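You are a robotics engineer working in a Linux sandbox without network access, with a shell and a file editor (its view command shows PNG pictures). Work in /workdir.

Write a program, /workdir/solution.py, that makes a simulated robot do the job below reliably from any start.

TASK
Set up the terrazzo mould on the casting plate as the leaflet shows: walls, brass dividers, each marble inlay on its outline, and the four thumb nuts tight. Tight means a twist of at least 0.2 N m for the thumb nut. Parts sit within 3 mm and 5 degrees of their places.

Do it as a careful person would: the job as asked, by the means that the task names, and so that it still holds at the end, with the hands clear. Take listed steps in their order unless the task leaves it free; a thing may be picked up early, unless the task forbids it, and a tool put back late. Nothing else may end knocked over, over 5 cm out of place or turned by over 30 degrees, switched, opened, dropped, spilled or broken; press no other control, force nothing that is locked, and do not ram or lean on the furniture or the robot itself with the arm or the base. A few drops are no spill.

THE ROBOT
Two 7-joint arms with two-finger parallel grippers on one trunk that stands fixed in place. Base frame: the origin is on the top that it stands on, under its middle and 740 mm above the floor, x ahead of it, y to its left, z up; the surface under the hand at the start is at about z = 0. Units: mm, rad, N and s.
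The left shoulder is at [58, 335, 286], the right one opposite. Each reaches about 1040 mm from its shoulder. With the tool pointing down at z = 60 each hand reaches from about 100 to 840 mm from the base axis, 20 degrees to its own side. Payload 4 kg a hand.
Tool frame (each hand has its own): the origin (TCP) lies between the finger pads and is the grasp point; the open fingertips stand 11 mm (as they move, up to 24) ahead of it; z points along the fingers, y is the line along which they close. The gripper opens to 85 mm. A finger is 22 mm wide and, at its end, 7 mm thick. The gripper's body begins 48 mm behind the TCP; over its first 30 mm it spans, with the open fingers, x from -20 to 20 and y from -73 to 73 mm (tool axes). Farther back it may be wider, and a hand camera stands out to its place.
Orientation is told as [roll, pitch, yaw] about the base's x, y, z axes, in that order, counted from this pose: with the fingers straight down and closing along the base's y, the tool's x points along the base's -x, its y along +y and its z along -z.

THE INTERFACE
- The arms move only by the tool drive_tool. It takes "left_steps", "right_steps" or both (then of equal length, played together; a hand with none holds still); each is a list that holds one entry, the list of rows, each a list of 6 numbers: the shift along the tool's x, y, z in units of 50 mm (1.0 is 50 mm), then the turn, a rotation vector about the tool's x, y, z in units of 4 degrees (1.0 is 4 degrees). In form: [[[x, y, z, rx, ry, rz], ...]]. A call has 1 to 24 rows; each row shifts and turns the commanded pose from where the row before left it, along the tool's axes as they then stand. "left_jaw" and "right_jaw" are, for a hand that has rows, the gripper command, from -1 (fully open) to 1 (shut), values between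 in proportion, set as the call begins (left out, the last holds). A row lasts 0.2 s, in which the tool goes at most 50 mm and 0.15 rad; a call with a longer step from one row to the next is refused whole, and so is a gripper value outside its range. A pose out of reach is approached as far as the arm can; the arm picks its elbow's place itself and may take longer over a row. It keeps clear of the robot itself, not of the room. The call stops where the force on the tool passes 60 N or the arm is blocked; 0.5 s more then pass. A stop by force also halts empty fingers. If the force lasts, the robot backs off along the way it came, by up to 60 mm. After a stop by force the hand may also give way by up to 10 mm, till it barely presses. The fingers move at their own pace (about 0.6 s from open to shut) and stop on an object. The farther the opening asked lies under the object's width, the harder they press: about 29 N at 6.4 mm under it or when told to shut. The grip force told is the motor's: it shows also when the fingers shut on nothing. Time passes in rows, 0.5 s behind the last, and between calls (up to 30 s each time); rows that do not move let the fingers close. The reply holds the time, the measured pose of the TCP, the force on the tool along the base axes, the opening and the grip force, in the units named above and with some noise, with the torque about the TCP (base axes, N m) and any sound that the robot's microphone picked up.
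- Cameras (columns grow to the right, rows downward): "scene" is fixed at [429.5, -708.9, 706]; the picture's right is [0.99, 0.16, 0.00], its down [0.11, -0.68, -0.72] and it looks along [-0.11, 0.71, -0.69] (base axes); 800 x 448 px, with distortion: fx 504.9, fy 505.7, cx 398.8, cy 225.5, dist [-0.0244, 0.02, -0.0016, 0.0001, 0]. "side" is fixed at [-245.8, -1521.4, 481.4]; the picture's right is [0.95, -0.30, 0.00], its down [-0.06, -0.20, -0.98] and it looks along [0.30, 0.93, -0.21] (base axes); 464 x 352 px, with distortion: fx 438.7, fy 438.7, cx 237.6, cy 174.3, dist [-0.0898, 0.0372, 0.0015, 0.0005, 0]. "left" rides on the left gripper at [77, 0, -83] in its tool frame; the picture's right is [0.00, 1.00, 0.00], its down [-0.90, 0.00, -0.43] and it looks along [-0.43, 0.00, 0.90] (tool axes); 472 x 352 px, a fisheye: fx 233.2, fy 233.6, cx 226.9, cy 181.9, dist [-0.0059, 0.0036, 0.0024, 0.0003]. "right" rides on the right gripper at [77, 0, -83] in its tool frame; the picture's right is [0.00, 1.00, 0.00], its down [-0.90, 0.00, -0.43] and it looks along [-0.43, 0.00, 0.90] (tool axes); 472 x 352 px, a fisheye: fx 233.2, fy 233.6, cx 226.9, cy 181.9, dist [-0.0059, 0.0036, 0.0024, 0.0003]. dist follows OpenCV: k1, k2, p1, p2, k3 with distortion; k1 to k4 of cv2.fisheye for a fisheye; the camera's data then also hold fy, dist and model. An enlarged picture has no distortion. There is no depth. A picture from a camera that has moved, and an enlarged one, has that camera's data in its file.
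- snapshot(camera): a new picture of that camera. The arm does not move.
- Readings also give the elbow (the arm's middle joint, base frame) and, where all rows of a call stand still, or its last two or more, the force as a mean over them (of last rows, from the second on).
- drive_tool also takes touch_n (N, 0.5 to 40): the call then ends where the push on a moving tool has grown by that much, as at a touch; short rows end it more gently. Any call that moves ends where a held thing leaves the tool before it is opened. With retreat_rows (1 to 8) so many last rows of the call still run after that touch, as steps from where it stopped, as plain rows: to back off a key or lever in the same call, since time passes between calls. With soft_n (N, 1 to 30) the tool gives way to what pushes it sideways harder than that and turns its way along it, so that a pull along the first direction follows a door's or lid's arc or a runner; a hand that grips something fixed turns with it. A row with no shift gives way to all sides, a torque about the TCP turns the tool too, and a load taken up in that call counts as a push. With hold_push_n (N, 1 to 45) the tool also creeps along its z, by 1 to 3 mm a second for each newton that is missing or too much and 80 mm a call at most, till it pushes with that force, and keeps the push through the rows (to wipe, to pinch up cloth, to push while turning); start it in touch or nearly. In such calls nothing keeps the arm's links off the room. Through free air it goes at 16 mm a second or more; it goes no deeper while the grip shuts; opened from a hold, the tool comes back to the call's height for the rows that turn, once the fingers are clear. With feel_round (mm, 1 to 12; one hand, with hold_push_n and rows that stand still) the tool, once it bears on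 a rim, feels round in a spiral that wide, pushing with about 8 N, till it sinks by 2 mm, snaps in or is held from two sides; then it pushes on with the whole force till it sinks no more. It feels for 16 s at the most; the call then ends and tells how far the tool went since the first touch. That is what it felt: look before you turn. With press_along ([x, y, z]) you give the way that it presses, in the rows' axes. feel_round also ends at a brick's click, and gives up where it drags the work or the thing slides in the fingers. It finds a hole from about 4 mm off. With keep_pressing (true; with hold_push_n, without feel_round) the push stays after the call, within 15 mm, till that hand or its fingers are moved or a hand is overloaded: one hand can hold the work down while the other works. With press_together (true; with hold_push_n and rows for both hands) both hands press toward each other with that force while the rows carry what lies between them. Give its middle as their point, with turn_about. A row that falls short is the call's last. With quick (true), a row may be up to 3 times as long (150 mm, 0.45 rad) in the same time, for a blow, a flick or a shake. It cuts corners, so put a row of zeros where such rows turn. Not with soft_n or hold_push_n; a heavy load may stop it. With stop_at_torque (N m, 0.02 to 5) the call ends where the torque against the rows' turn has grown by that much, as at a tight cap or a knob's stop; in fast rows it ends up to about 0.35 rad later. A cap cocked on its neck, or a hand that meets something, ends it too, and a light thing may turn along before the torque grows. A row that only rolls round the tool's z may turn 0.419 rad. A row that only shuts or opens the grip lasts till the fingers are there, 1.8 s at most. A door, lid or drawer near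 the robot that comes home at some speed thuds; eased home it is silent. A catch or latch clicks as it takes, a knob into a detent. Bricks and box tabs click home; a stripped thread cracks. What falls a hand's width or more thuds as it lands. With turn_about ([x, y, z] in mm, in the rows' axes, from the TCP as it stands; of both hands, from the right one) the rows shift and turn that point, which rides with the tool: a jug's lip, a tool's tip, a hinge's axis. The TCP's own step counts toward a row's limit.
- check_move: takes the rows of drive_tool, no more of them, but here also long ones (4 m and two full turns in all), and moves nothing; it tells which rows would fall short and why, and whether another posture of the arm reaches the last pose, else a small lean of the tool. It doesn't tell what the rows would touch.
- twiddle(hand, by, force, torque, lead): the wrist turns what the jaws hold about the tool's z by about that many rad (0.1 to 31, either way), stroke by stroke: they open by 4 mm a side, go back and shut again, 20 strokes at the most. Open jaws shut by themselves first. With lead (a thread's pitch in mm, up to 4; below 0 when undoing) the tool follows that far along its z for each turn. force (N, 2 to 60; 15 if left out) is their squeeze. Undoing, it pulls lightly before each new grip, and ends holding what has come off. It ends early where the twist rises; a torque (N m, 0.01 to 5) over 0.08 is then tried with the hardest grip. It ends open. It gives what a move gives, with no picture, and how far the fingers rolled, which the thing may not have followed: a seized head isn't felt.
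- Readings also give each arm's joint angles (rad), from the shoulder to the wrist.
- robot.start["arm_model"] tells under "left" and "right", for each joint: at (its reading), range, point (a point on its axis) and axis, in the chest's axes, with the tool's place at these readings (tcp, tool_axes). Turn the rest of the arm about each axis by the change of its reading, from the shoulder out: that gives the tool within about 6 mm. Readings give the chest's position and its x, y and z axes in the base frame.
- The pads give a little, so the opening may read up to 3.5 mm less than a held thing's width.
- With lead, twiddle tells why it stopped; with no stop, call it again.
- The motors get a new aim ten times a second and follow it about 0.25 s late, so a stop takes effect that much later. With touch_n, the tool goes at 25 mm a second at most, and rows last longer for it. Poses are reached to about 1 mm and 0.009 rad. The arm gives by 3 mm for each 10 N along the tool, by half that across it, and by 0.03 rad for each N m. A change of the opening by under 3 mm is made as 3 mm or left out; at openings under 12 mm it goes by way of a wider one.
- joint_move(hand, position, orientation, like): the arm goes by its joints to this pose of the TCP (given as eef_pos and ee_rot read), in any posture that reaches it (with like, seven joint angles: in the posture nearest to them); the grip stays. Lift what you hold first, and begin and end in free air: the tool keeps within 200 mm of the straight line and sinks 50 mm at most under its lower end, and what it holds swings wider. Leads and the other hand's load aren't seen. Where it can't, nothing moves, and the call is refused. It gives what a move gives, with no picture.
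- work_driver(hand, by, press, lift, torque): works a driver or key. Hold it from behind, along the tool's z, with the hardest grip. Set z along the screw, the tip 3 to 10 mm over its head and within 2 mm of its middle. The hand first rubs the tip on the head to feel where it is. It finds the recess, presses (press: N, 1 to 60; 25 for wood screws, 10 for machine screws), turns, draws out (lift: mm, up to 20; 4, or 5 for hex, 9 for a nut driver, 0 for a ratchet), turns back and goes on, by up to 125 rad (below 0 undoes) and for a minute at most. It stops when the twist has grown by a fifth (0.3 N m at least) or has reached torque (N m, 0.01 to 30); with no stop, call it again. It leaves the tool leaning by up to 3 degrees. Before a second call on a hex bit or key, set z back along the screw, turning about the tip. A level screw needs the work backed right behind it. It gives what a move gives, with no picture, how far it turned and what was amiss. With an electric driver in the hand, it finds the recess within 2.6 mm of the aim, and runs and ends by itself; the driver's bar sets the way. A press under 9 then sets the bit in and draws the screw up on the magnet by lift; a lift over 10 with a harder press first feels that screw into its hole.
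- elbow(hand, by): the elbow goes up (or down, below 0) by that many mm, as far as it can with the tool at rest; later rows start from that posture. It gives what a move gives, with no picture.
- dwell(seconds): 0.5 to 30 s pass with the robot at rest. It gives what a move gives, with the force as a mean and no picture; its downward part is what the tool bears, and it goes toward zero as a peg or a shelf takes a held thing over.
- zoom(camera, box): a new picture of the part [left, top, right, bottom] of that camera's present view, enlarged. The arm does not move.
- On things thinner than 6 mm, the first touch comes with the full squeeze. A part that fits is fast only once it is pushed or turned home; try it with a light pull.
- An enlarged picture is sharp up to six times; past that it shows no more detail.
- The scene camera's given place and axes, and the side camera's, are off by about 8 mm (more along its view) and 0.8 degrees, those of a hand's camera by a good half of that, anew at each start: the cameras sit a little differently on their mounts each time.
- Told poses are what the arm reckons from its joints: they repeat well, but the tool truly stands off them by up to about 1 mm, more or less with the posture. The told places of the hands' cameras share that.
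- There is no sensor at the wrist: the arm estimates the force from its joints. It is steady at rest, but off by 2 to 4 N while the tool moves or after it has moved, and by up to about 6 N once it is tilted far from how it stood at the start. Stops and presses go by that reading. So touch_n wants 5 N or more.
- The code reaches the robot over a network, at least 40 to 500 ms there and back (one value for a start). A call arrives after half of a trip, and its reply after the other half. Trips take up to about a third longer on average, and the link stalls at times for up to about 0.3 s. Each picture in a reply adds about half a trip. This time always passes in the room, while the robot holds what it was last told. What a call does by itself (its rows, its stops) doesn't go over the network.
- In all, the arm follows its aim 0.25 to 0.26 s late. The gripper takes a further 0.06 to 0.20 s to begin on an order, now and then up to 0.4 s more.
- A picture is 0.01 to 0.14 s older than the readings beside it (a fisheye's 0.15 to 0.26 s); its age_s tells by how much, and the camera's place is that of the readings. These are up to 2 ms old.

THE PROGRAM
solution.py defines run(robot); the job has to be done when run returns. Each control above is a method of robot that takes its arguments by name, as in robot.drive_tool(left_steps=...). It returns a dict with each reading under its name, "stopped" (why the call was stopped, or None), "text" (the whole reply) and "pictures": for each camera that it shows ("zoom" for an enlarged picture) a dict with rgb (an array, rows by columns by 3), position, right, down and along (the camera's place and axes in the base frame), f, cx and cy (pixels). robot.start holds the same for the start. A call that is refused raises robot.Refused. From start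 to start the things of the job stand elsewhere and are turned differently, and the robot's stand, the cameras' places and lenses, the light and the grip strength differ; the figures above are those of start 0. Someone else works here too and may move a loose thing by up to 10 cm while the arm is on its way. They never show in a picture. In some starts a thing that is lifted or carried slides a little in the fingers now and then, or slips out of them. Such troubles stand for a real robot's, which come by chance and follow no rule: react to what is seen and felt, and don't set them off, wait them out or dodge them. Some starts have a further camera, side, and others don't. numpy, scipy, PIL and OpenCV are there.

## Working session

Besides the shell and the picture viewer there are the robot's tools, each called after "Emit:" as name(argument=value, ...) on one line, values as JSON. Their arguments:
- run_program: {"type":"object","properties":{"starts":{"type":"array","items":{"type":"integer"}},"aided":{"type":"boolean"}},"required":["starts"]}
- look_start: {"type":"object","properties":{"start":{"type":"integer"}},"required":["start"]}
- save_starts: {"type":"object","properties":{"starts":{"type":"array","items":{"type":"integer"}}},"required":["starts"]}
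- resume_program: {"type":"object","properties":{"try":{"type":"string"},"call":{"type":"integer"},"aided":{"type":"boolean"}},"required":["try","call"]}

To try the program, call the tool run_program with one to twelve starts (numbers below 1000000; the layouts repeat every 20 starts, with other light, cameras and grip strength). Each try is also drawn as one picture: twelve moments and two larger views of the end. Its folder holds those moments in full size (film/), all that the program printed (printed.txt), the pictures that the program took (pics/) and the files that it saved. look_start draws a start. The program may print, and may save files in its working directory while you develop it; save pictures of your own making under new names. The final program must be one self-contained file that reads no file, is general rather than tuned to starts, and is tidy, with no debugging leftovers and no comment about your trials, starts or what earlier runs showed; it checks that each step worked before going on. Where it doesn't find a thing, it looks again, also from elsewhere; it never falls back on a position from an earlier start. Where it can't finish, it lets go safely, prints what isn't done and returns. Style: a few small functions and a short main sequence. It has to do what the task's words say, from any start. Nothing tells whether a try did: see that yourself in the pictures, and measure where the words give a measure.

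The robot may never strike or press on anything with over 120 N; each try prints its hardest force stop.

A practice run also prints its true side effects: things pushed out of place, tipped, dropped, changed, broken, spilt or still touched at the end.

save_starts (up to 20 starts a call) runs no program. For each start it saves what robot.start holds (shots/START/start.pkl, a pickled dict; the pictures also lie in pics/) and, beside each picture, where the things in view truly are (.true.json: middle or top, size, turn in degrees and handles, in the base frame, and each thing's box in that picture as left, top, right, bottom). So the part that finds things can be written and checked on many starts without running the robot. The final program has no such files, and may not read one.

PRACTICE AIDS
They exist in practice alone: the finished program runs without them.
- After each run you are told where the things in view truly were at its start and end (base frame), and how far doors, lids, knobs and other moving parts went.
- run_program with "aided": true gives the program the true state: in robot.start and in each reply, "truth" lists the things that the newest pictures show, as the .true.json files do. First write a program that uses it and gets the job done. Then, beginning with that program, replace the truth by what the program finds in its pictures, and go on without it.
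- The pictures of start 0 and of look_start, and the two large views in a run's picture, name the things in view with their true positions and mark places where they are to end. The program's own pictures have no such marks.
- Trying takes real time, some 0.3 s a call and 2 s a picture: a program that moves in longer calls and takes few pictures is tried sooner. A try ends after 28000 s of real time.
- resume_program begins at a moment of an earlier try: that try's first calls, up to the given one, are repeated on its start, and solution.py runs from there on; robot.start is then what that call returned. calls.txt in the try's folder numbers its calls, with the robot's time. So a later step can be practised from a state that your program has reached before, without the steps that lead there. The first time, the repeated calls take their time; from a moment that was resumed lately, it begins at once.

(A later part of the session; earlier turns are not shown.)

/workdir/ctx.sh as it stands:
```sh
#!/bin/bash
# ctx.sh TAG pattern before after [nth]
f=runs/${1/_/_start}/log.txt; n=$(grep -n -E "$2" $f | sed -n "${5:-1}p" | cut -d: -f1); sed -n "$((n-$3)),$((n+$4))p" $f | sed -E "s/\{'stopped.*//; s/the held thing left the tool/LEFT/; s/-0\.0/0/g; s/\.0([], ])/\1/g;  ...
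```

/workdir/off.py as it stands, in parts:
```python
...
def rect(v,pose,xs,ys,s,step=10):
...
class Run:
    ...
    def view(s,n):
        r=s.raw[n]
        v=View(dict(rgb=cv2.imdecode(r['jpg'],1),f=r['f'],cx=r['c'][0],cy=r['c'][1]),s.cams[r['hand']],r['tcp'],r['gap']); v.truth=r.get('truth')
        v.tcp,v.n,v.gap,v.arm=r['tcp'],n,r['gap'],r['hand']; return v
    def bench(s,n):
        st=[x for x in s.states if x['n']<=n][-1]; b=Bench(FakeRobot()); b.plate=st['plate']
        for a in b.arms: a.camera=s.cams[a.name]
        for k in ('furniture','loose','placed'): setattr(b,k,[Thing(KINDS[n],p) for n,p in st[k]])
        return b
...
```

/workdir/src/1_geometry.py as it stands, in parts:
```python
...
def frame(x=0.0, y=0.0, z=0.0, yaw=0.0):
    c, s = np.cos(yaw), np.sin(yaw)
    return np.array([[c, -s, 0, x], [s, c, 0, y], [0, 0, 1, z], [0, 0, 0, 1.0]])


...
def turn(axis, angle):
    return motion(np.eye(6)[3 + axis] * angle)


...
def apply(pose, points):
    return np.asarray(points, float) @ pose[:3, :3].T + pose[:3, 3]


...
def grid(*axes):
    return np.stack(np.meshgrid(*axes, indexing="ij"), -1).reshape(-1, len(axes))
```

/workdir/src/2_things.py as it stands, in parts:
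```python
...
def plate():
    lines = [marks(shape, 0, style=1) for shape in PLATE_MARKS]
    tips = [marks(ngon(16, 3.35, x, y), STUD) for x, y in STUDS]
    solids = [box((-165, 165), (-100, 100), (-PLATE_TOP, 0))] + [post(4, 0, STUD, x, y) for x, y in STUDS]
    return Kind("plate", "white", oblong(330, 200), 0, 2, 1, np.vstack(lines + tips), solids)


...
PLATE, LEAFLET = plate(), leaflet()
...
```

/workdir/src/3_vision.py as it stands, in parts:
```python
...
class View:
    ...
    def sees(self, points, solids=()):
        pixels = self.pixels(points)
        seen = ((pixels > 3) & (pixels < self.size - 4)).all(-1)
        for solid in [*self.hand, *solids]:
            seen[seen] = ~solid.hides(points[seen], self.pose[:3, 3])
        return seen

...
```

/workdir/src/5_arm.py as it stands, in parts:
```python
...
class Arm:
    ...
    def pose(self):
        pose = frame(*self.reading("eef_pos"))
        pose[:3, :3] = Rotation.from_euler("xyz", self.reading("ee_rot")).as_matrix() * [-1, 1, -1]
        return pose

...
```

```bash
cd /workdir && ls runs/013_start12 runs/013_start12/film; W=330 ./ctx.sh 013_18 "no way to take" 32 1
```

```text
runs/013_start12:
calls.txt
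film
film.png
fits.pkl
log.txt
pics
printed.txt
solution.py
states.pkl
views.pkl

runs/013_start12/film:
00_0s.png
01_49s.png
02_101s.png
03_183s.png
04_256s.png
05_400s.png
06_552s.png
07_839s.png
08_1047s.png
09_1229s.png
10_1575s.png
11_1802s.png
 #459 r 1 {'right_jaw': 0.3} t669 [416.2 -122.6 44.6] F [1.8 0.6 1.5] g 29.5   
 #460 r 9  t672 [416.3 -122.5 99.9] F [1.4 0.6 1.8] g 29.5   
 inspect
 fit [461] mould 0.71 [384.9 -150.4 15 0 0 -90.2] d [0 0.4 0 0 0 0] 
 fit [461] blue round inlay 0.82 [415.4 -122.3 15 0 0 -45.2] d [1.5 0.4 0 0 0 0] TRUE [0.2 0.7 0] yaw 0 tilt 0
PUT blue round inlay [29 -29 0 0 0 180] call 461 real 1204
 approach
 #462 r 21  t677 [268.9 -569.6 319.5] F [1.7 0.4 -0.4] g 29.5   
 #463 check left hand would fall short: row 15 16 17 (row 15: the arm would meet the other arm; short by 20 mm and 0.017 rad; no clear posture reaches the last pose from here; it does with the tool turned by [-0.262 0 0] rad about the base axes)
 #464 check left hand would fall short: row 15 16 17 (row 15: the arm would meet the other arm; short by 18 mm and 0.017 rad; another posture of the arm reaches the last pose)
 #465 check left hand would fall short: row 15 16 17 (row 15: the arm would meet the other arm; short by 18 mm and 0.017 rad; no clear posture reaches the last pose from here; it does with the tool turned by [-0.244 0.07 0] rad about the base axes)
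 #466 check left hand would fall short: row 15 16 17 (row 15: the arm would meet the other arm; short by 20 mm and 0.017 rad; no clear posture reaches the last pose from here; it does with the tool turned by [-0.262 0 0] rad about the base axes)
 #467 check left hand would fall short: row 15 16 17 (row 15: the arm would meet the other arm; short by 20 mm and 0.035 rad; no clear posture reaches the last pose from here; it does with the tool turned by [-0.262 0 0] rad about the base axes)
 #468 check left hand would fall short: row 15 16 17 (row 15: the arm would meet the other arm; short by 20 mm and 0.035 rad; no clear posture reaches the last pose from here; it does with the tool turned by [-0.244 07 0] rad about the base axes)
 #469 check left hand would fall short: row 15 16 17 (row 15: the arm would meet the other arm; short by 20 mm and 0.017 rad; no clear posture reaches the last pose from here; it does with the tool turned by [-0.244 0.07 0] rad about the base axes)
 #470 check left hand would fall short: row 15 16 17 (row 15: the arm would meet the other arm; short by 20 mm and 0.017 rad; no clear posture reaches the last pose from here; it does with the tool turned by [-0.262 0 0] rad about the base axes)
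 #471 check left hand would fall short: row 15 16 17 (row 15: the arm would meet the other arm; short by 20 mm and 0.017 rad; no clear posture reaches the last pose from here; it does with the tool turned by [-0.244 07 0] rad about the base axes)
 #472 check left hand would fall short: row 15 16 17 (row 15: the arm would meet the other arm; short by 20 mm and 0.017 rad; no clear posture reaches the last pose from here; it does with the tool turned by [-0.244 0.07 0] rad about the base axes)
 #473 check left hand would fall short: row 15 16 17 (row 15: the arm would meet the other arm; short by 20 mm and 0.017 rad; no clear posture reaches the last pose from here; it does with the tool turned by [-0.262 0 0] rad about the base axes)
 #474 check left hand would fall short: row 15 16 17 (row 15: the arm would meet the other arm; short by 20 mm and 0.035 rad; no clear posture reaches the last pose from here; it does with the tool turned by [-0.262 0 0] rad about the base axes)
 #475 check left hand would fall short: row 15 16 17 (row 15: the arm would meet the other arm; short by 20 mm and 0.035 rad; no clear posture reaches the last pose from here; it does with the tool turned by [-0.244 07 0] rad about the base axes)
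 #476 check left hand would fall short: row 15 16 17 (row 15: the arm would meet the other arm; short by 20 mm and 0.017 rad; no clear posture reaches the last pose from here; it does with the tool turned by [-0.244 0.07 0] rad about the base axes)
 #477 check left hand would fall short: row 15 16 17 (row 15: the arm would meet the other arm; short by 20 mm and 0.017 rad; no clear posture reaches the last pose from here; it does with the tool turned by [-0.262 0 0] rad about the base axes)
 #478 check left hand would fall short: row 15 16 17 (row 15: the arm would meet the other arm; short by 18 mm and 0.017 rad; another posture of the arm reaches the last pose)
 #479 check left hand would fall short: row 15 16 17 (row 15: the arm would meet the other arm; short by 18 mm and 0.017 rad; no clear posture reaches the last pose from here; it does with the tool turned by [-0.244 0.07 0] rad about the base axes)
 #480 check left hand would fall short: row 15 16 17 (row 15: the arm would meet the other arm; short by 20 mm and 0.017 rad; no clear posture reaches the last pose from here; it does with the tool turned by [-0.262 0 0] rad about the base axes)
 #481 check left hand would fall short: row 15 16 17 (row 15: the arm would meet the other arm; short by 20 mm and 0.035 rad; no clear posture reaches the last pose from here; it does with the tool turned by [-0.262 0 0] rad about the base axes)
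 #482 check left hand would fall short: row 15 16 17 (row 15: the arm would meet the other arm; short by 20 mm and 0.035 rad; no clear posture reaches the last pose from here; it does with the tool turned by [-0.244 07 0] rad about the base axes)
 #483 check left hand would fall short: row 15 16 17 (row 15: the arm would meet the other arm; short by 20 mm and 0.017 rad; no clear posture reaches the last pose from here; it does with the tool turned by [-0.244 0.07 0] rad about the base axes)
 #484 check left hand would fall short: row 15 16 17 (row 15: the arm would meet the other arm; short by 20 mm and 0.017 rad; no clear posture reaches the last pose from here; it does with the tool turned by [-0.262 0 0] rad about the base axes)
 #485 check left hand would fall short: row 15 16 17 (row 15: the arm would meet the other arm; short by 20 mm and 0.017 rad; no clear posture reaches the last pose from here; it does with the tool turned by [-0.244 07 0] rad about the base axes)
 #486 check left hand would fall short: row 15 16 17 (row 15: the arm would meet the other arm; short by 20 mm and 0.017 rad; no clear posture reaches the last pose from here; it does with the tool turned by [-0.244 0.07 0] rad about the base axes)
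 !! no way to take a blue round inlay call 486
 recover
```

```bash
cd /workdir && for d in 012 013; do for f in runs/${d}_start*/log.txt; do grep -n -E "LEFT|left the tool|slipped out" $f | head -8 | cut -c1-120 | sed "s|^|${f:5:12} |"; done; done | grep -v '!!' | head -40; echo; grep -h "slipped out" runs/01[23]*/log.txt | sed 's/call.*//' | sort | uniq -c
```

```text
012_start5/l 844:     #566 l 15  t1102 [469.2, 177.8, 100.0] F [-0.6, 0.2, 0.8] g 0.0  STOP in row 12 (left hand): the held thing lef
012_start5/l 845:  TROUBLE in put : stopped in row 12 (left hand): the held thing left the tool; the commanded pose is now the measur
012_start5/l 864:<run_path>.Trouble: stopped in row 12 (left hand): the held thing left the tool; the commanded pose is now the measu
013_start11/ 1215:     #825 l 15  t1776 [598.1, 216.2, 60.9] F [-2.4, -0.3, -1.8] g 0.0  STOP in row 1 (left hand): the held thing le
013_start14/ 915:     #617 r 14  t1067 [205.2, -199.3, 74.7] F [0.2, -1.0, 1.1] g 0.0  STOP in row 14 (right hand): the held thing le
013_start15/ 431:     #295 r 24  t538 [460.9, -340.6, 69.6] F [-0.1, -1.4, -1.3] g 0.0  STOP in row 7 (right hand): the held thing le
013_start15/ 844:     #568 l 24  t982 [159.7, -101.7, 84.4] F [2.1, -1.9, -2.1] g 0.0  STOP in row 5 (left hand): the held thing left
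013_start15/ 1028:     #689 r 24  t1336 [-24.9, 229.8, 335.6] F [0.7, -1.5, -0.5] g 0.0  STOP in row 10 (right hand): the held thing 
013_start15/ 1051:     #706 r 5  t1362 [99.5, 177.3, 61.0] F [0.8, -0.6, -0.5] g 0.0  STOP in row 5 (right hand): the held thing left
013_start16/ 629:     #435 r 18  t610 [497.1, -26.5, 87.3] F [0.7, -2.3, 0.0] g 0.0  STOP in row 4 (right hand): the held thing left 
013_start18/ 475:     #325 r 5  t509 [404.8, -419.9, 68.6] F [1.6, -0.2, 0.4] g 0.0  STOP in row 5 (right hand): the held thing left 

      1   !! the black hexagon inlay slipped out 
      2   !! the green round inlay slipped out 
      2   !! the short divider slipped out 
      4   !! the thumb nut slipped out 
```

View /workdir/runs/013_start12/film.png

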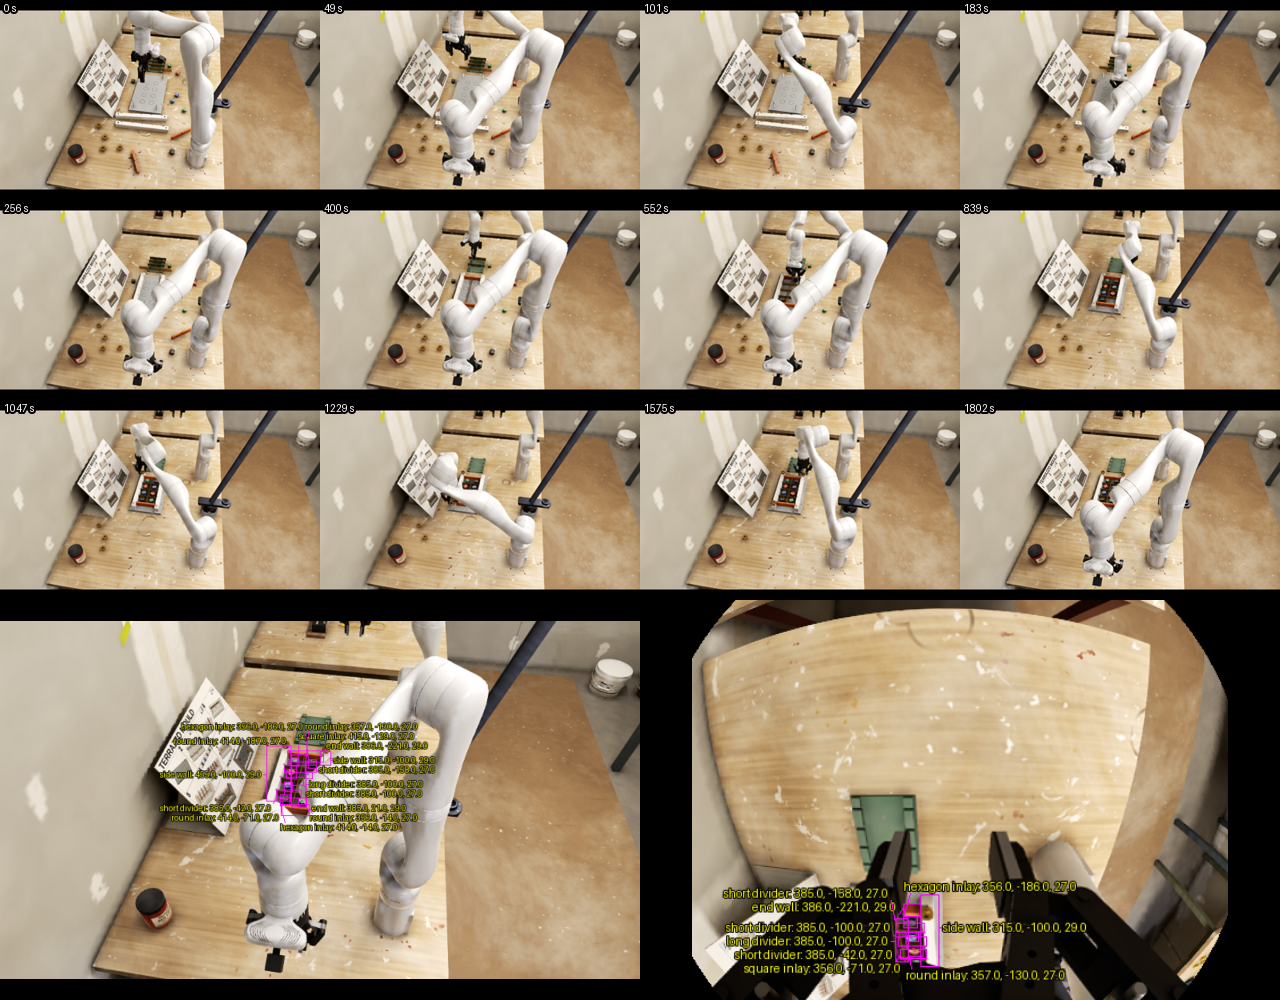

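```bash
cd /workdir && cat > t30.py <<'E'
from off import *
ims=[]
for s in (10,11,12,13,14,17,19,2,7):
    r=Run('013_%d'%s); b=r.bench(10**6)
    # best view of the whole mould: late views, rectified at z=40
    best=None
    for n in sorted(r.raw)[-26:]:
        v=r.view(n); pts=apply(b.plate,np.c_[grid(np.arange(-100,101,25),[-29,29]),np.full(18,24)])
        k=v.sees(pts).mean()
        if best is None or k>=best[0]: best=(k,v)
    im=rect(best[1],b.plate@frame(z=24),(-165,165),(-100,100),1.7,step=1000)
    cv2.putText(im,'%d %.2f'%(s,best[0]),(5,20),0,.6,(0,0,255),2); ims.append(im)
cv2.imwrite('v/a.png',mosaic(ims,3))
E
python t30.py; ls start0/pics pics | head -20
```

```text
pics:

start0/pics:
000_left.json
000_left.png
000_right.json
000_right.png
000_scene.json
000_scene.png
000_side.json
000_side.png
```

View /workdir/v/a.png

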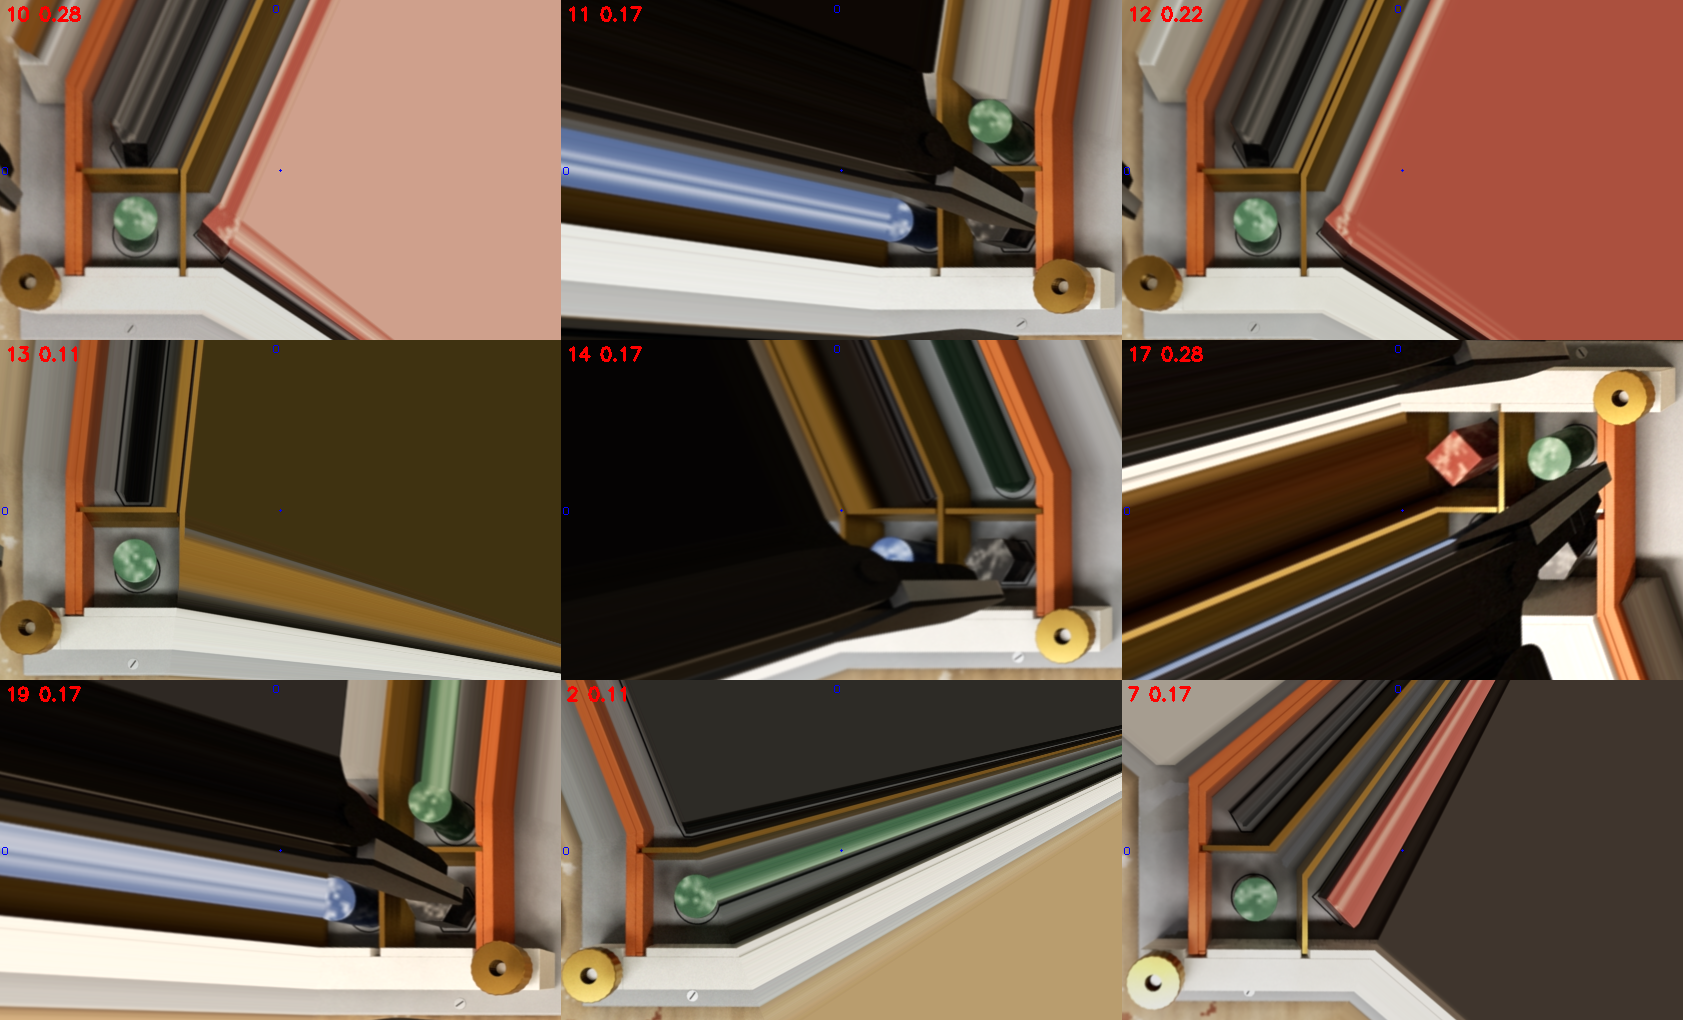

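```bash
cd /workdir && cat > t31.py <<'E'
from off import *
ims=[]
for tag in ['013_%d'%s for s in (10,11,12,13,14,15,16,17,18,19,2,7)]:
    r=Run(tag); b=r.bench(10**6); L=[t for t in b.furniture if t.kind is LEAFLET][0]
    P=L.pose@frame(z=2)@turn(0,np.radians(60))
    best=None
    pts=apply(P,np.c_[grid(np.arange(-200,201,40),np.arange(10,300,40)),np.zeros(88)])
    for n in sorted(r.raw)[:30]:
        v=r.view(n); k=v.sees(pts).mean()
        if best is None or k>best[0]: best=(k,v)
    im=rect(best[1],P,(-215,215),(0,305),1.0,step=1000)
    cv2.putText(im,'%s %.2f'%(tag,best[0]),(5,20),0,.6,(0,0,255),2); ims.append(im)
cv2.imwrite('v/a.png',mosaic(ims,4))
E
python t31.py; ls v | head -50
```

```text
a.png
b.png
leaf.png
o1.txt
o2.txt
sc0.png
sc12.png
sc16.png
sc4.png
sc8.png
things0.pkl
things3.pkl
things4.pkl
things5.pkl
```

View /workdir/v/a.png

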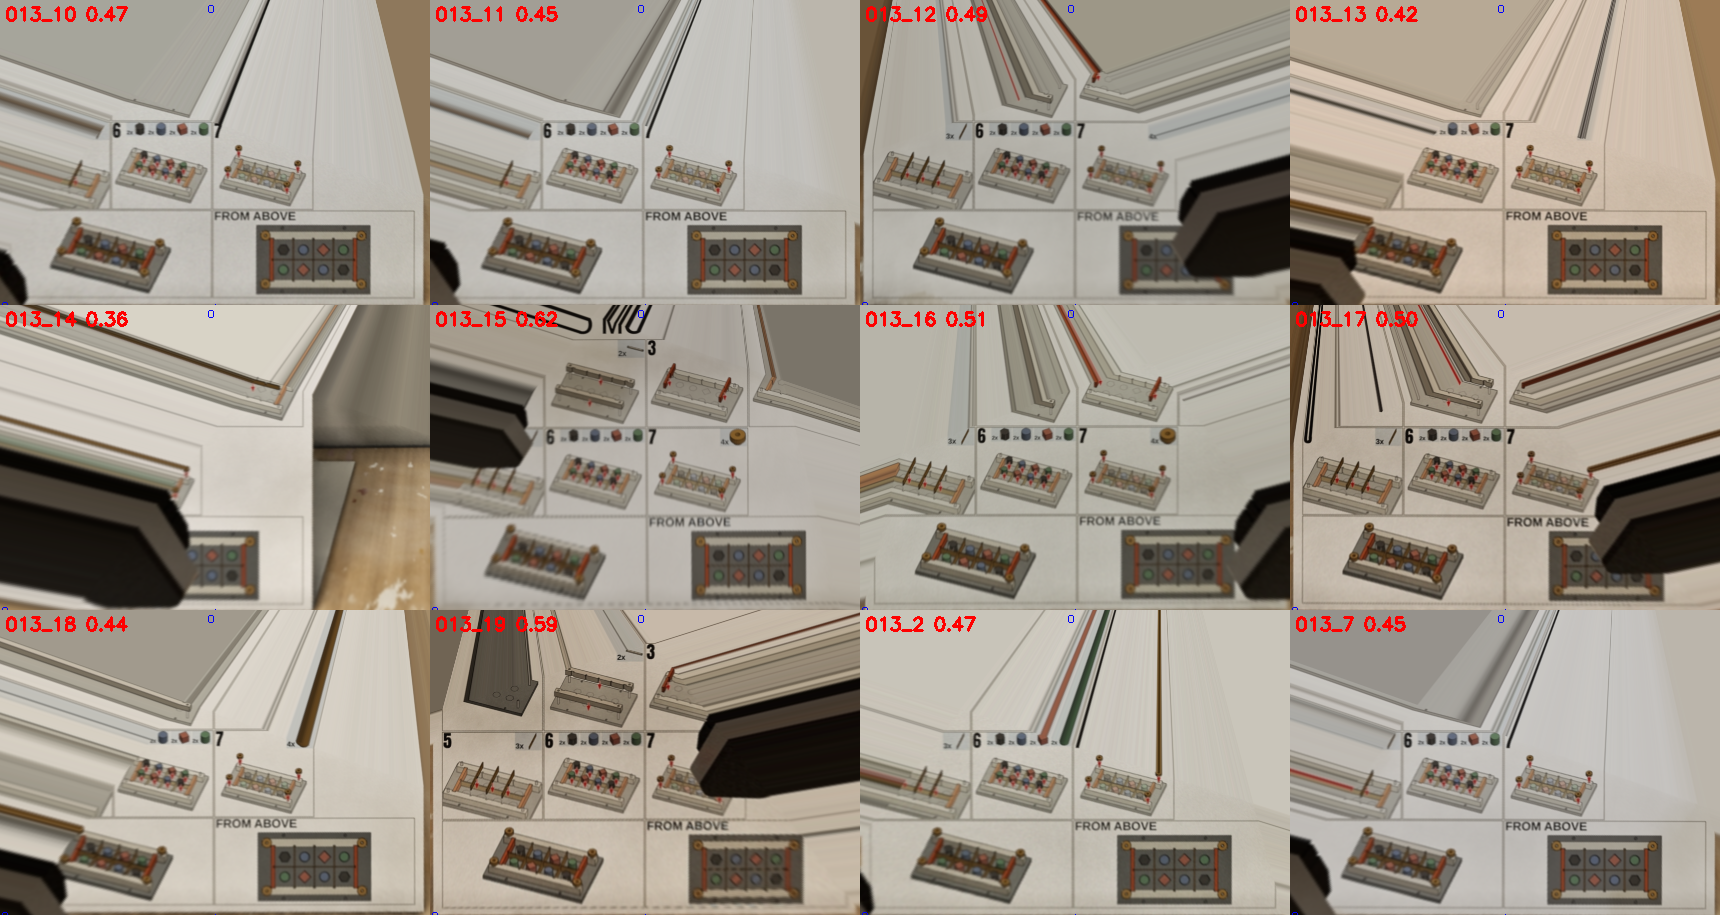

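```bash
cd /workdir && ./ctx.sh 013_13 "fingers missed" 18 3; echo; ./ctx.sh 013_15 "arm fell short" 22 40 | grep -v "fit \[" 
```

```text
 fit [581] red square inlay 0.81 [134.5 -318.3 0 0 0 77.2] d [-0.7 1.4 0 0 0 -0.4] TRUE [-0.5 -0.7 0] yaw -0 tilt 0
 plan right c11.7 off-4 d12 p-45 r0 o39 RELAY [134.5 -318.3 0 0 0 77.2]
 pick
 #583 r 1 {'right_jaw': 0.08} t837 [149 -321.1 86.4] F [1.9 -1.4 -0.4] g 38.8   
 #584 r 3  t838 [147.5 -320.9 57.7] F [-0.3 -2.4 -0.1] g 38.8   {'right hand out of reach approached as far as the arm can': "row 2 (row 2: the arm would meet the robot's
 fit [585] red square inlay 0.63 [132.7 -318.2 0 0 0 -12.2] d [-1.7 -0.3 0 0 0 0.6] TRUE [2.4 -0.3 0] yaw -1 tilt 0
 #586 r 2  t838 [147.5 -320.9 57.9] F [-0.3 -2.3 -0.2] g 38.8   {'right hand out of reach approached as far as the arm can': "row 1 (row 1: the arm would meet the robot's
 #587 r 2  t839 [147.6 -320.9 57.9] F [-0.3 -2.3 -0.2] g 38.8   {'right hand out of reach approached as far as the arm can': "row 1 (row 1: the arm would meet the robot's
 #588 r 2  t840 [147.5 -320.9 57.9] F [-0.2 -2.4 -0.3] g 38.8   {'right hand out of reach approached as far as the arm can': "row 1 (row 1: the arm would meet the robot's
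 #589 r 2  t841 [147.5 -320.9 57.9] F [-0.3 -2.3 -0.2] g 38.8   {'right hand out of reach approached as far as the arm can': "row 1 (row 1: the arm would meet the robot's
 settled [1.6 0.5 4.2 -0.4 0 -0.3]
 #590 r 11 {'touch_n': 7.0} t844 [147.4 -320.9 57] F [-0.1 -2.3 -1.5] g 38.8   
 #591 r 2  t844 [147.4 -320.9 57] F [-0.1 -2.3 -1.5] g 38.8   {'right hand out of reach approached as far as the arm can': "row 1 (row 1: the arm would meet the robot's b
 #592 r 2  t845 [147.4 -320.9 57] F [0 -2.2 -1.5] g 38.8   {'right hand out of reach approached as far as the arm can': "row 1 (row 1: the arm would meet the robot's body
 #593 r 2  t846 [147.4 -320.9 57] F [-0.1 -2.3 -1.5] g 38.8   {'right hand out of reach approached as far as the arm can': "row 1 (row 1: the arm would meet the robot's b
 #594 r 2  t847 [147.4 -320.9 57] F [-0.1 -2.3 -1.5] g 38.8   {'right hand out of reach approached as far as the arm can': "row 1 (row 1: the arm would meet the robot's b
 settled [18.4 0.5 20.8 -0.4 0 -0.3]
 #595 r 1 {'right_jaw': 1.0} t848 [147.4 -320.9 57] F [-0.1 -2.3 -1.5] g 0   
 !! the fingers missed the red square inlay call 595
 #596 r 1 {'right_jaw': 0.08} t849 [147.4 -320.9 57] F [-0.1 -2.3 -1.5] g 38.8   
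 recover
 #597 r 11  t854 [146.9 -320.9 114.8] F [0 -2.2 -0.7] g 38.8   

 settled [-0.2 0 -0.2 -0.1 0 -0.1]
 #651 l 10 {'touch_n': 7.0} t1099 [355.5 -138.8 79.4] F [-0.1 -0.3 1] g 27.6  STOP in row 9 (left hand): touch 
 tighten
 #653 l twiddle0 {'by': 31 'force': 15 'torque': 0.35 'lead': 1.25} t1162 [355.7 -138.4 76.2] F [0.4 -2.4 -0.2] g 41.7 ('T' [0.39 -0.14 0.19] '')  {'fingers rolled': 15.5
 #654 l twiddle0 {'by': 31 'force': 15 'torque': 0.35 'lead': 1.25} t1234 [355.4 -139.4 74.1] F [1.3 -2 -0.5] g 41.7 ('T' [0.46 -0.16 0.1] '')  {'fingers rolled': 15.533 
 #655 l twiddle0 {'by': 31 'force': 15 'torque': 0.35 'lead': 1.25} t1285 [355.3 -139 71.1] F [0 -1.9 0] g 41.7 ('T' [0.31 -0.17 0.11] '') STOP t at the wrist rose to the
 #656 l 1 {'left_jaw': 0.02} t1286 [355.3 -139 71] F [-0.1 -1.9 0] g 41.7   
 #657 l 9  t1289 [355.1 -139.3 126.2] F [1.6 -0.2 0.5] g 41.7   
 inspect
PUT thumb nut [-139 70 28 0 0 0] call 658 real 1904
 approach
 #659 l 24  t1296 [404.4 477.7 279.5] F [1.8 -3.2 -0.7] g 41.7   
 #660 l 9  t1298 [269.2 569.8 320.7] F [0.6 -1.6 0] g 41.7   
 plan right c0.9 off0 d13 p0 r0 o43  [-26.6 232.2 0 0 0 0]
 #662 r 1 {'right_jaw': -0.18} t1300 [270.5 -570.1 319.1] F [0.8 -0.5 -0.3] g 49.5   
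 #663 r 24  t1306 [419.5 -29.2 284.4] F [0.1 0.5 -0.9] g 49.5   
 #664 r 24  t1309 [66.6 221.7 265.1] F [1.3 0.2 -0.3] g 49.5   {'right hand out of reach approached as far as the arm can': 'row 14 (row 14: the arm would meet the other 
 !! the arm fell short call 664
 recover
 approach
 #665 check right hand would fall short: row 1 2 3 4 5 6 7 8 9 10 11 12 (row 1: the arm would meet the other arm; short by 30 mm and 0.07 rad; another posture of the arm 
 #666 check right hand would fall short: row 4 5 6 7 8 9 10 11 12 13 14 15 16 17 18 (row 4: the arm would meet the other arm; short by 14 mm and 0.105 rad; another postur
 #667 check right hand would fall short: row 2 3 4 5 6 7 8 9 10 11 12 13 (row 2: the arm would meet the other arm; short by 35 mm and 0 rad; another posture of the arm re
 #668 check right hand would fall short: row 2 3 4 5 6 7 8 9 10 11 12 13 14 (row 2: the arm would meet the other arm; short by 35 mm and 0 rad; another posture of the arm
 #669 check right hand would fall short: row 2 3 4 5 6 7 8 9 10 11 12 13 14 15 (row 2: the arm would meet the other arm; short by 35 mm and 0 rad; another posture of the 
 #670 check right hand would fall short: row 2 3 4 5 6 7 8 9 10 11 12 13 14 15 16 (row 2: the arm would meet the other arm; short by 35 mm and 0 rad; another posture of t
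 #671 check right hand would fall short: row 2 3 4 5 6 7 8 9 10 11 12 13 14 15 16 17 (row 2: the arm would meet the other arm; short by 35 mm and 0 rad; another posture o
 #672 check right hand would fall short: row 1 2 3 4 5 6 7 8 9 10 11 12 13 (row 1: the arm would meet the other arm; short by 5 mm and 0.087 rad; another posture of the a
 #673 check right hand would fall short: row 3 4 5 6 7 8 9 10 11 (row 3: the arm would meet the other arm; short by 20 mm and 0.209 rad; another posture of the arm reache
 #674 check right hand would fall short: row 4 5 6 7 8 9 10 11 12 13 14 15 16 (row 4: the arm would meet the other arm; short by 26 mm and 0.14 rad; another posture of th
 plan right c1.6 off0 d10 p0 r0 o43  [-26.6 232.2 0 0 0 0]
 #676 r 1 {'right_jaw': -0.18} t1316 [66.9 221.7 265.2] F [1.2 0.2 -0.2] g 49.5   
 #677 r 13  t1319 [-26.4 232.2 91.3] F [2.1 -0.4 0] g 49.5   
 #678 r 2  t1320 [-26.4 232.2 91.5] F [2 -0.4 0.2] g 49.5   
 plan right c0.9 off0 d13 p0 r0 o43  [-27 231 0 0 0 0]
 pick
 #681 r 1 {'right_jaw': 01} t1323 [-26.4 232.1 91.5] F [2.1 -0.3 0] g 42.9   
 #682 r 3  t1324 [-27.1 231.7 60.2] F [0.1 -1 -1.3] g 42.9   
 #684 r 2  t1326 [-27.2 230.7 60.2] F [0.6 -0.2 -1.5] g 42.9   
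 settled [0 0.2 0.4 0.1 -0.1 0.1]
 #685 r 12 {'touch_n': 7.0} t1329 [-27.1 231 29] F [1.1 0.6 0.4] g 42.9   
 settled [-0.3 0 -0.4 0.1 -0.1 0.1]
 #686 r 1 {'right_jaw': 1.0} t1331 [-27.2 231 29] F [0.7 -0.1 -1] g 27.6   
 #688 r 5  t1333 [-27.2 230.8 59.4] F [0.9 -0.1 -1.6] g 27.6   
 #689 r 24  t1336 [-24.9 229.8 335.6] F [0.7 -1.5 -0.5] g 0  STOP in row 10 (right hand): LEFT {'right hand out of reach approached as far as the arm can': 'row 10 (row 1
 !! the thumb nut slipped out call 689
 recover
 LOOK_FOR thumb nut [-24.35 229.63 306.6 ]
 #690 r 21  t1341 [-25.4 229.7 220.1] F [2.3 -0.2 -0.5] g 0   
 #691 r 1 {'right_jaw': -1.0} t1343 [-25.4 229.8 220.4] F [2.3 -0.2 -0.5] g 85.2   
 find thumb nut 2 [(0.72 [99.3 176.7 0 0])]
 approach
 plan right c0.8 off0 d13 p0 r0 o43  [99.3 176.7 0 0 0 0]
 #695 r 1 {'right_jaw': -0.18} t1346 [-25.1 229.8 220.3] F [1.2 -1.4 -0.2] g 50.4   
 #696 r 8  t1349 [99.7 175.3 88.2] F [0.6 -0.4 -0.9] g 50.4   
```

```bash
cd /workdir && ./ctx.sh 013_10 "fingers met" 14 24
```

```text
 #148 l 1 {'left_jaw': -0.18} t347 [606.9 47.6 123.7] F [-2.2 1.9 0.3] g 50.6   
 #149 l 8  t349 [532.2 47.3 67.7] F [-2.1 1.3 2.9] g 50.6   
 #150 l 2  t350 [533.4 46.8 67.7] F [-2.6 1.2 1.7] g 50.6   
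 fit [151] end wall 0.80 [670.2 44.7 0 0 0 179.3] d [-0.6 0.5 0 0 0 0.1] TRUE [0.2 -0.3 0] yaw -0 tilt 0
 fit [151] end wall 0.71 [669.1 44.8 0 0 0 -0.7] d [-0.5 -0.4 0 0 0 0.1] TRUE [0.9 0.2 0] yaw 180 tilt 0
 fit [151] thumb nut 0.86 [701.4 135.4 0 0 0 0] d [0.9 -0.3 0 0 0 0] 
 plan left c17.7 off41 d16 p60 r0 o25 RELAY [670.2 44.7 0 0 0 179.3]
 pick
 #153 l 1 {'left_jaw': 0.41} t365 [533.3 46.9 67.6] F [-2.6 1.4 1.7] g 25.6   
 #154 l 3  t366 [564.6 46 50.1] F [-2.7 2.6 3] g 25.6   
 fit [155] end wall 0.71 [668.9 44.7 0 0 0 179.3] d [1.3 0.1 0 0 0 -0.1] TRUE [-1.1 -0.4 0] yaw -0 tilt 0
 #156 l 2  t368 [563.8 46.1 49.8] F [-2.8 1.8 1.3] g 25.6   
 settled [-0.1 0.1 -0.2 -0.1 -0.1 0]
 #157 l 18 {'touch_n': 7.0} t373 [601.1 46 28.4] F [-2 2.4 1] g 25.6  STOP in row 16 (left hand): touch 
 !! the fingers met something on the way to the end wall call 157
 recover
 #158 l 16  t377 [600.4 45.2 115.1] F [-1.5 2.4 0.6] g 25.6   
 approach
 plan left c17.7 off41 d16 p60 r0 o25 RELAY [670.2 44.7 0 0 0 179.3]
 #160 l 1 {'left_jaw': -0.18} t389 [600.5 45.3 114.9] F [-1.6 2.5 0.5] g 50.6   
 #161 l 6  t391 [533.7 47 68.6] F [-2.2 2.7 0.4] g 50.6   
 #162 l 2  t392 [533.6 45.8 67.7] F [-1.3 2.8 1.6] g 50.6   
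 fit [163] end wall 0.84 [669.2 44.9 0 0 0 179.3] d [1 -0.2 0 0 0 0] TRUE [-0.8 -0.1 0] yaw -0 tilt 0
 fit [163] end wall 0.73 [669.2 44.9 0 0 0 -0.7] d [-1 0.2 0 0 0 0] TRUE [0.8 0.1 0] yaw 180 tilt 0
 fit [163] thumb nut 0.85 [701.7 135.7 0 0 0 0] d [0.3 0.3 0 0 0 0] 
 plan left c17.7 off41 d16 p60 r0 o25 RELAY [669.2 44.9 0 0 0 179.3]
 pick
 #165 l 1 {'left_jaw': 0.41} t404 [533.6 46 67.7] F [-2.4 2.1 2.5] g 25.6   
 #166 l 3  t406 [563.8 46.7 49.6] F [-2.3 1.7 2.3] g 25.6   
 fit [167] end wall 0.71 [669.5 45 0 0 0 179.4] d [-0.3 -0.1 0 0 0 0] TRUE [-0.5 0 0] yaw -0 tilt 0
 #168 l 2  t408 [563.6 46.6 49.7] F [-2.2 1.8 2.4] g 25.6   
 settled [0.4 0.4 0.5 0.1 -0.1 0.3]
 #169 l 18 {'touch_n': 7.0} t412 [607.5 45.6 25] F [-4.6 2.1 4.9] g 25.3   
 settled [-0.2 -0.1 0.6 0.1 -0.1 -0.1]
 #170 l 1 {'left_jaw': 1.0} t414 [607.5 45.6 24.7] F [-2.6 0.7 2.7] g 9.9   
 fit [171] end wall 0.68 [669.8 44.4 0 -0.5 0 179.2] d [-0.3 0.6 0 0 0 0] TRUE [-0.2 0.3 0] yaw -0 tilt 0
 #172 l 8  t417 [564.3 46.1 49.9] F [-1.5 1.4 0.3] g 9.9   
 set_down
 #173 l 5  t420 [497.1 120.5 65] F [-3.3 1.9 0.5] g 9.9   
```

```bash
cd /workdir && cat t28.py; cat u.py | head -30; grep -h -B30 "  set_down" runs/013*/log.txt | grep -E "^  plan.*RELAY" | awk '{print $2,$4,$5,$6,$7}' | sort | uniq -c | sort -rn | head -30; grep -h -A1 -E "^PUT" runs/013*/log.txt >/dev/null; for f in runs/013*/log.txt; do awk '/^PUT/{k=$2" "$3} /^  set_down/{print k}' $f; done | sort | uniq -c
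```

```text
from off import *
def sights(run):
  """(start, Run, reference load pose, fit record, index in carry, truth item)"""
  for d in sorted(glob.glob('runs/%s_start*'%run)):
    s=d.split('start')[1]; r=Run(run+'_'+s); F=r.fits
    for i,f in enumerate(F):
        if f['kind'] not in KINDS: continue
        v=r.raw[f['views'][0]]
        if tuple(f['slack'][:3])==(1.5,1.5,0): ref=inverse(v['tcp'])@f['pose']; cnt=0
        if f['slack'][0]==0.05:
            k=KINDS[f['kind']]; c=apply(v['tcp']@ref,[0,0,k.half[2]]); near=[x for x in v['truth'] or [] if x['name'].split()[0] in k.name]
            yield s,r,ref,f,cnt,min(near,key=lambda x:norm(c-x['centre'])) if near else None; cnt+=1
if __name__=='__main__':
  np.set_printoptions(precision=1); out=[]
  for s,r,ref,f,cnt,x in sights(sys.argv[1]):
    k=KINDS[f['kind']]; v=r.raw[f['views'][0]]
    if cnt==0: last=np.zeros(3)
    if x is None: continue
    d=apply(inverse(v['tcp']),x['centre'])-apply(ref,[0,0,k.half[2]])
    if norm(d-last)>2: out.append('%s/%d %s #%d off%.0f %s t%d'%(s,v['n'],k.name[:6],cnt,ref[0,3],d,x['tilt'])); last=d
  out+=['','']
  for a in zip(out[::2],out[1::2]): print('%-56s %s'%a)
import cv2,numpy as np,pickle,glob,json
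def stitch(ps,f=None,rot=False):
    f=f or np.mean([p['f'] for p in ps])
    lo=np.min([[-p['cx']/p['f'],-p['cy']/p['f']] for p in ps],0);hi=np.max([[(p['rgb'].shape[1]-p['cx'])/p['f'],(p['rgb'].shape[0]-p['cy'])/p['f']] for p in ps],0)
    W,H=((hi-lo)*f).astype(int); out=np.zeros((H,W,3),np.uint8)
    for p in ps:
        s=f/p['f'];M=np.array([[s,0,-p['cx']*s-lo[0]*f],[0,s,-p['cy']*s-lo[1]*f]])
        cv2.warpAffine(p['rgb'],M,(W,H),out,borderMode=cv2.BORDER_TRANSPARENT)
    out=out[...,::-1]
    return out[::-1,::-1].copy() if rot else out.copy()
def grid(ims,n,size=None):
    h=max(i.shape[0] for i in ims);w=max(i.shape[1] for i in ims)
    ims=[cv2.copyMakeBorder(i if i.ndim==3 else cv2.cvtColor(i,cv2.COLOR_GRAY2BGR),0,h-i.shape[0],0,w-i.shape[1],0) for i in ims]
    while len(ims)%n: ims.append(np.zeros_like(ims[0]))
    g=np.vstack([np.hstack(ims[i:i+n]) for i in range(0,len(ims),n)])
    if size and g.shape[1]>size: g=cv2.resize(g,None,fx=size/g.shape[1],fy=size/g.shape[1],interpolation=cv2.INTER_AREA)
    return g
def axes(p): return np.c_[p['right'],p['down'],p['along']]
def proj(p,X):
    v=(np.asarray(X,float)-p['position'])@axes(p)
    return v[...,:2]/v[...,2:]*p['f']+[p['cx'],p['cy']]
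def ortho(p,x0,x1,y0,y1,z,s):
    # image rows = -x, cols = -y (as seen from the robot)
    xs=np.arange(x1,x0,-1/s); ys=np.arange(y1,y0,-1/s)
    X=np.stack(np.broadcast_arrays(xs[:,None],ys[None],z),-1)
    u=proj(p,X).astype(np.float32)
    return cv2.remap(p['rgb'],u[...,0],u[...,1],cv2.INTER_LINEAR)[...,::-1].copy()
from scipy.spatial.transform import Rotation as Rot
np.set_printoptions(precision=3,suppress=True,linewidth=150)
def corr(p,m):
     10 right off-2 d12 p-30 r0
      9 left off0 d18 p0 r0
      8 right off-1 d13 p-15 r0
      6 left off-1 d13 p-15 r0
      2 right off-4 d12 p-45 r0
      2 right off-2 d5 p-30 r0
      2 left off41 d16 p60 r0
      2 left off2 d12 p30 r0
      2 left off1 d13 p15 r0
      2 left off0 d13 p0 r0
      2 left off-1 d9 p-15 r0
      1 left off-2 d12 p-30 r0
      1 left off-1 d18 p-15 r0
      6 black hexagon
      2 blue round
      3 end wall
      5 green round
      7 red square
      2 thumb nut
```

```bash
cd /workdir && cat > t32.py <<'E'
from off import *
ims=[]
for tag in ['013_12','013_17','013_2','013_19']:
    r=Run(tag)
    F=[f for f in r.fits if f['kind']=='end wall' and f['slack'][0]==2.5]
    for f in F[:2]:
        v=r.view(f['views'][0]); im=np.clip(v.rgb,0,255).astype(np.uint8)[...,::-1]
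        ims.append(cv2.resize(im,None,fx=0.9,fy=0.9))
print([i.shape for i in ims])
cv2.imwrite('v/a.png',mosaic(ims,4,1800))
E
python t32.py
```

```text
[(425, 425, 3), (425, 425, 3), (425, 425, 3), (425, 425, 3), (425, 425, 3), (425, 425, 3), (425, 425, 3), (425, 425, 3)]
```

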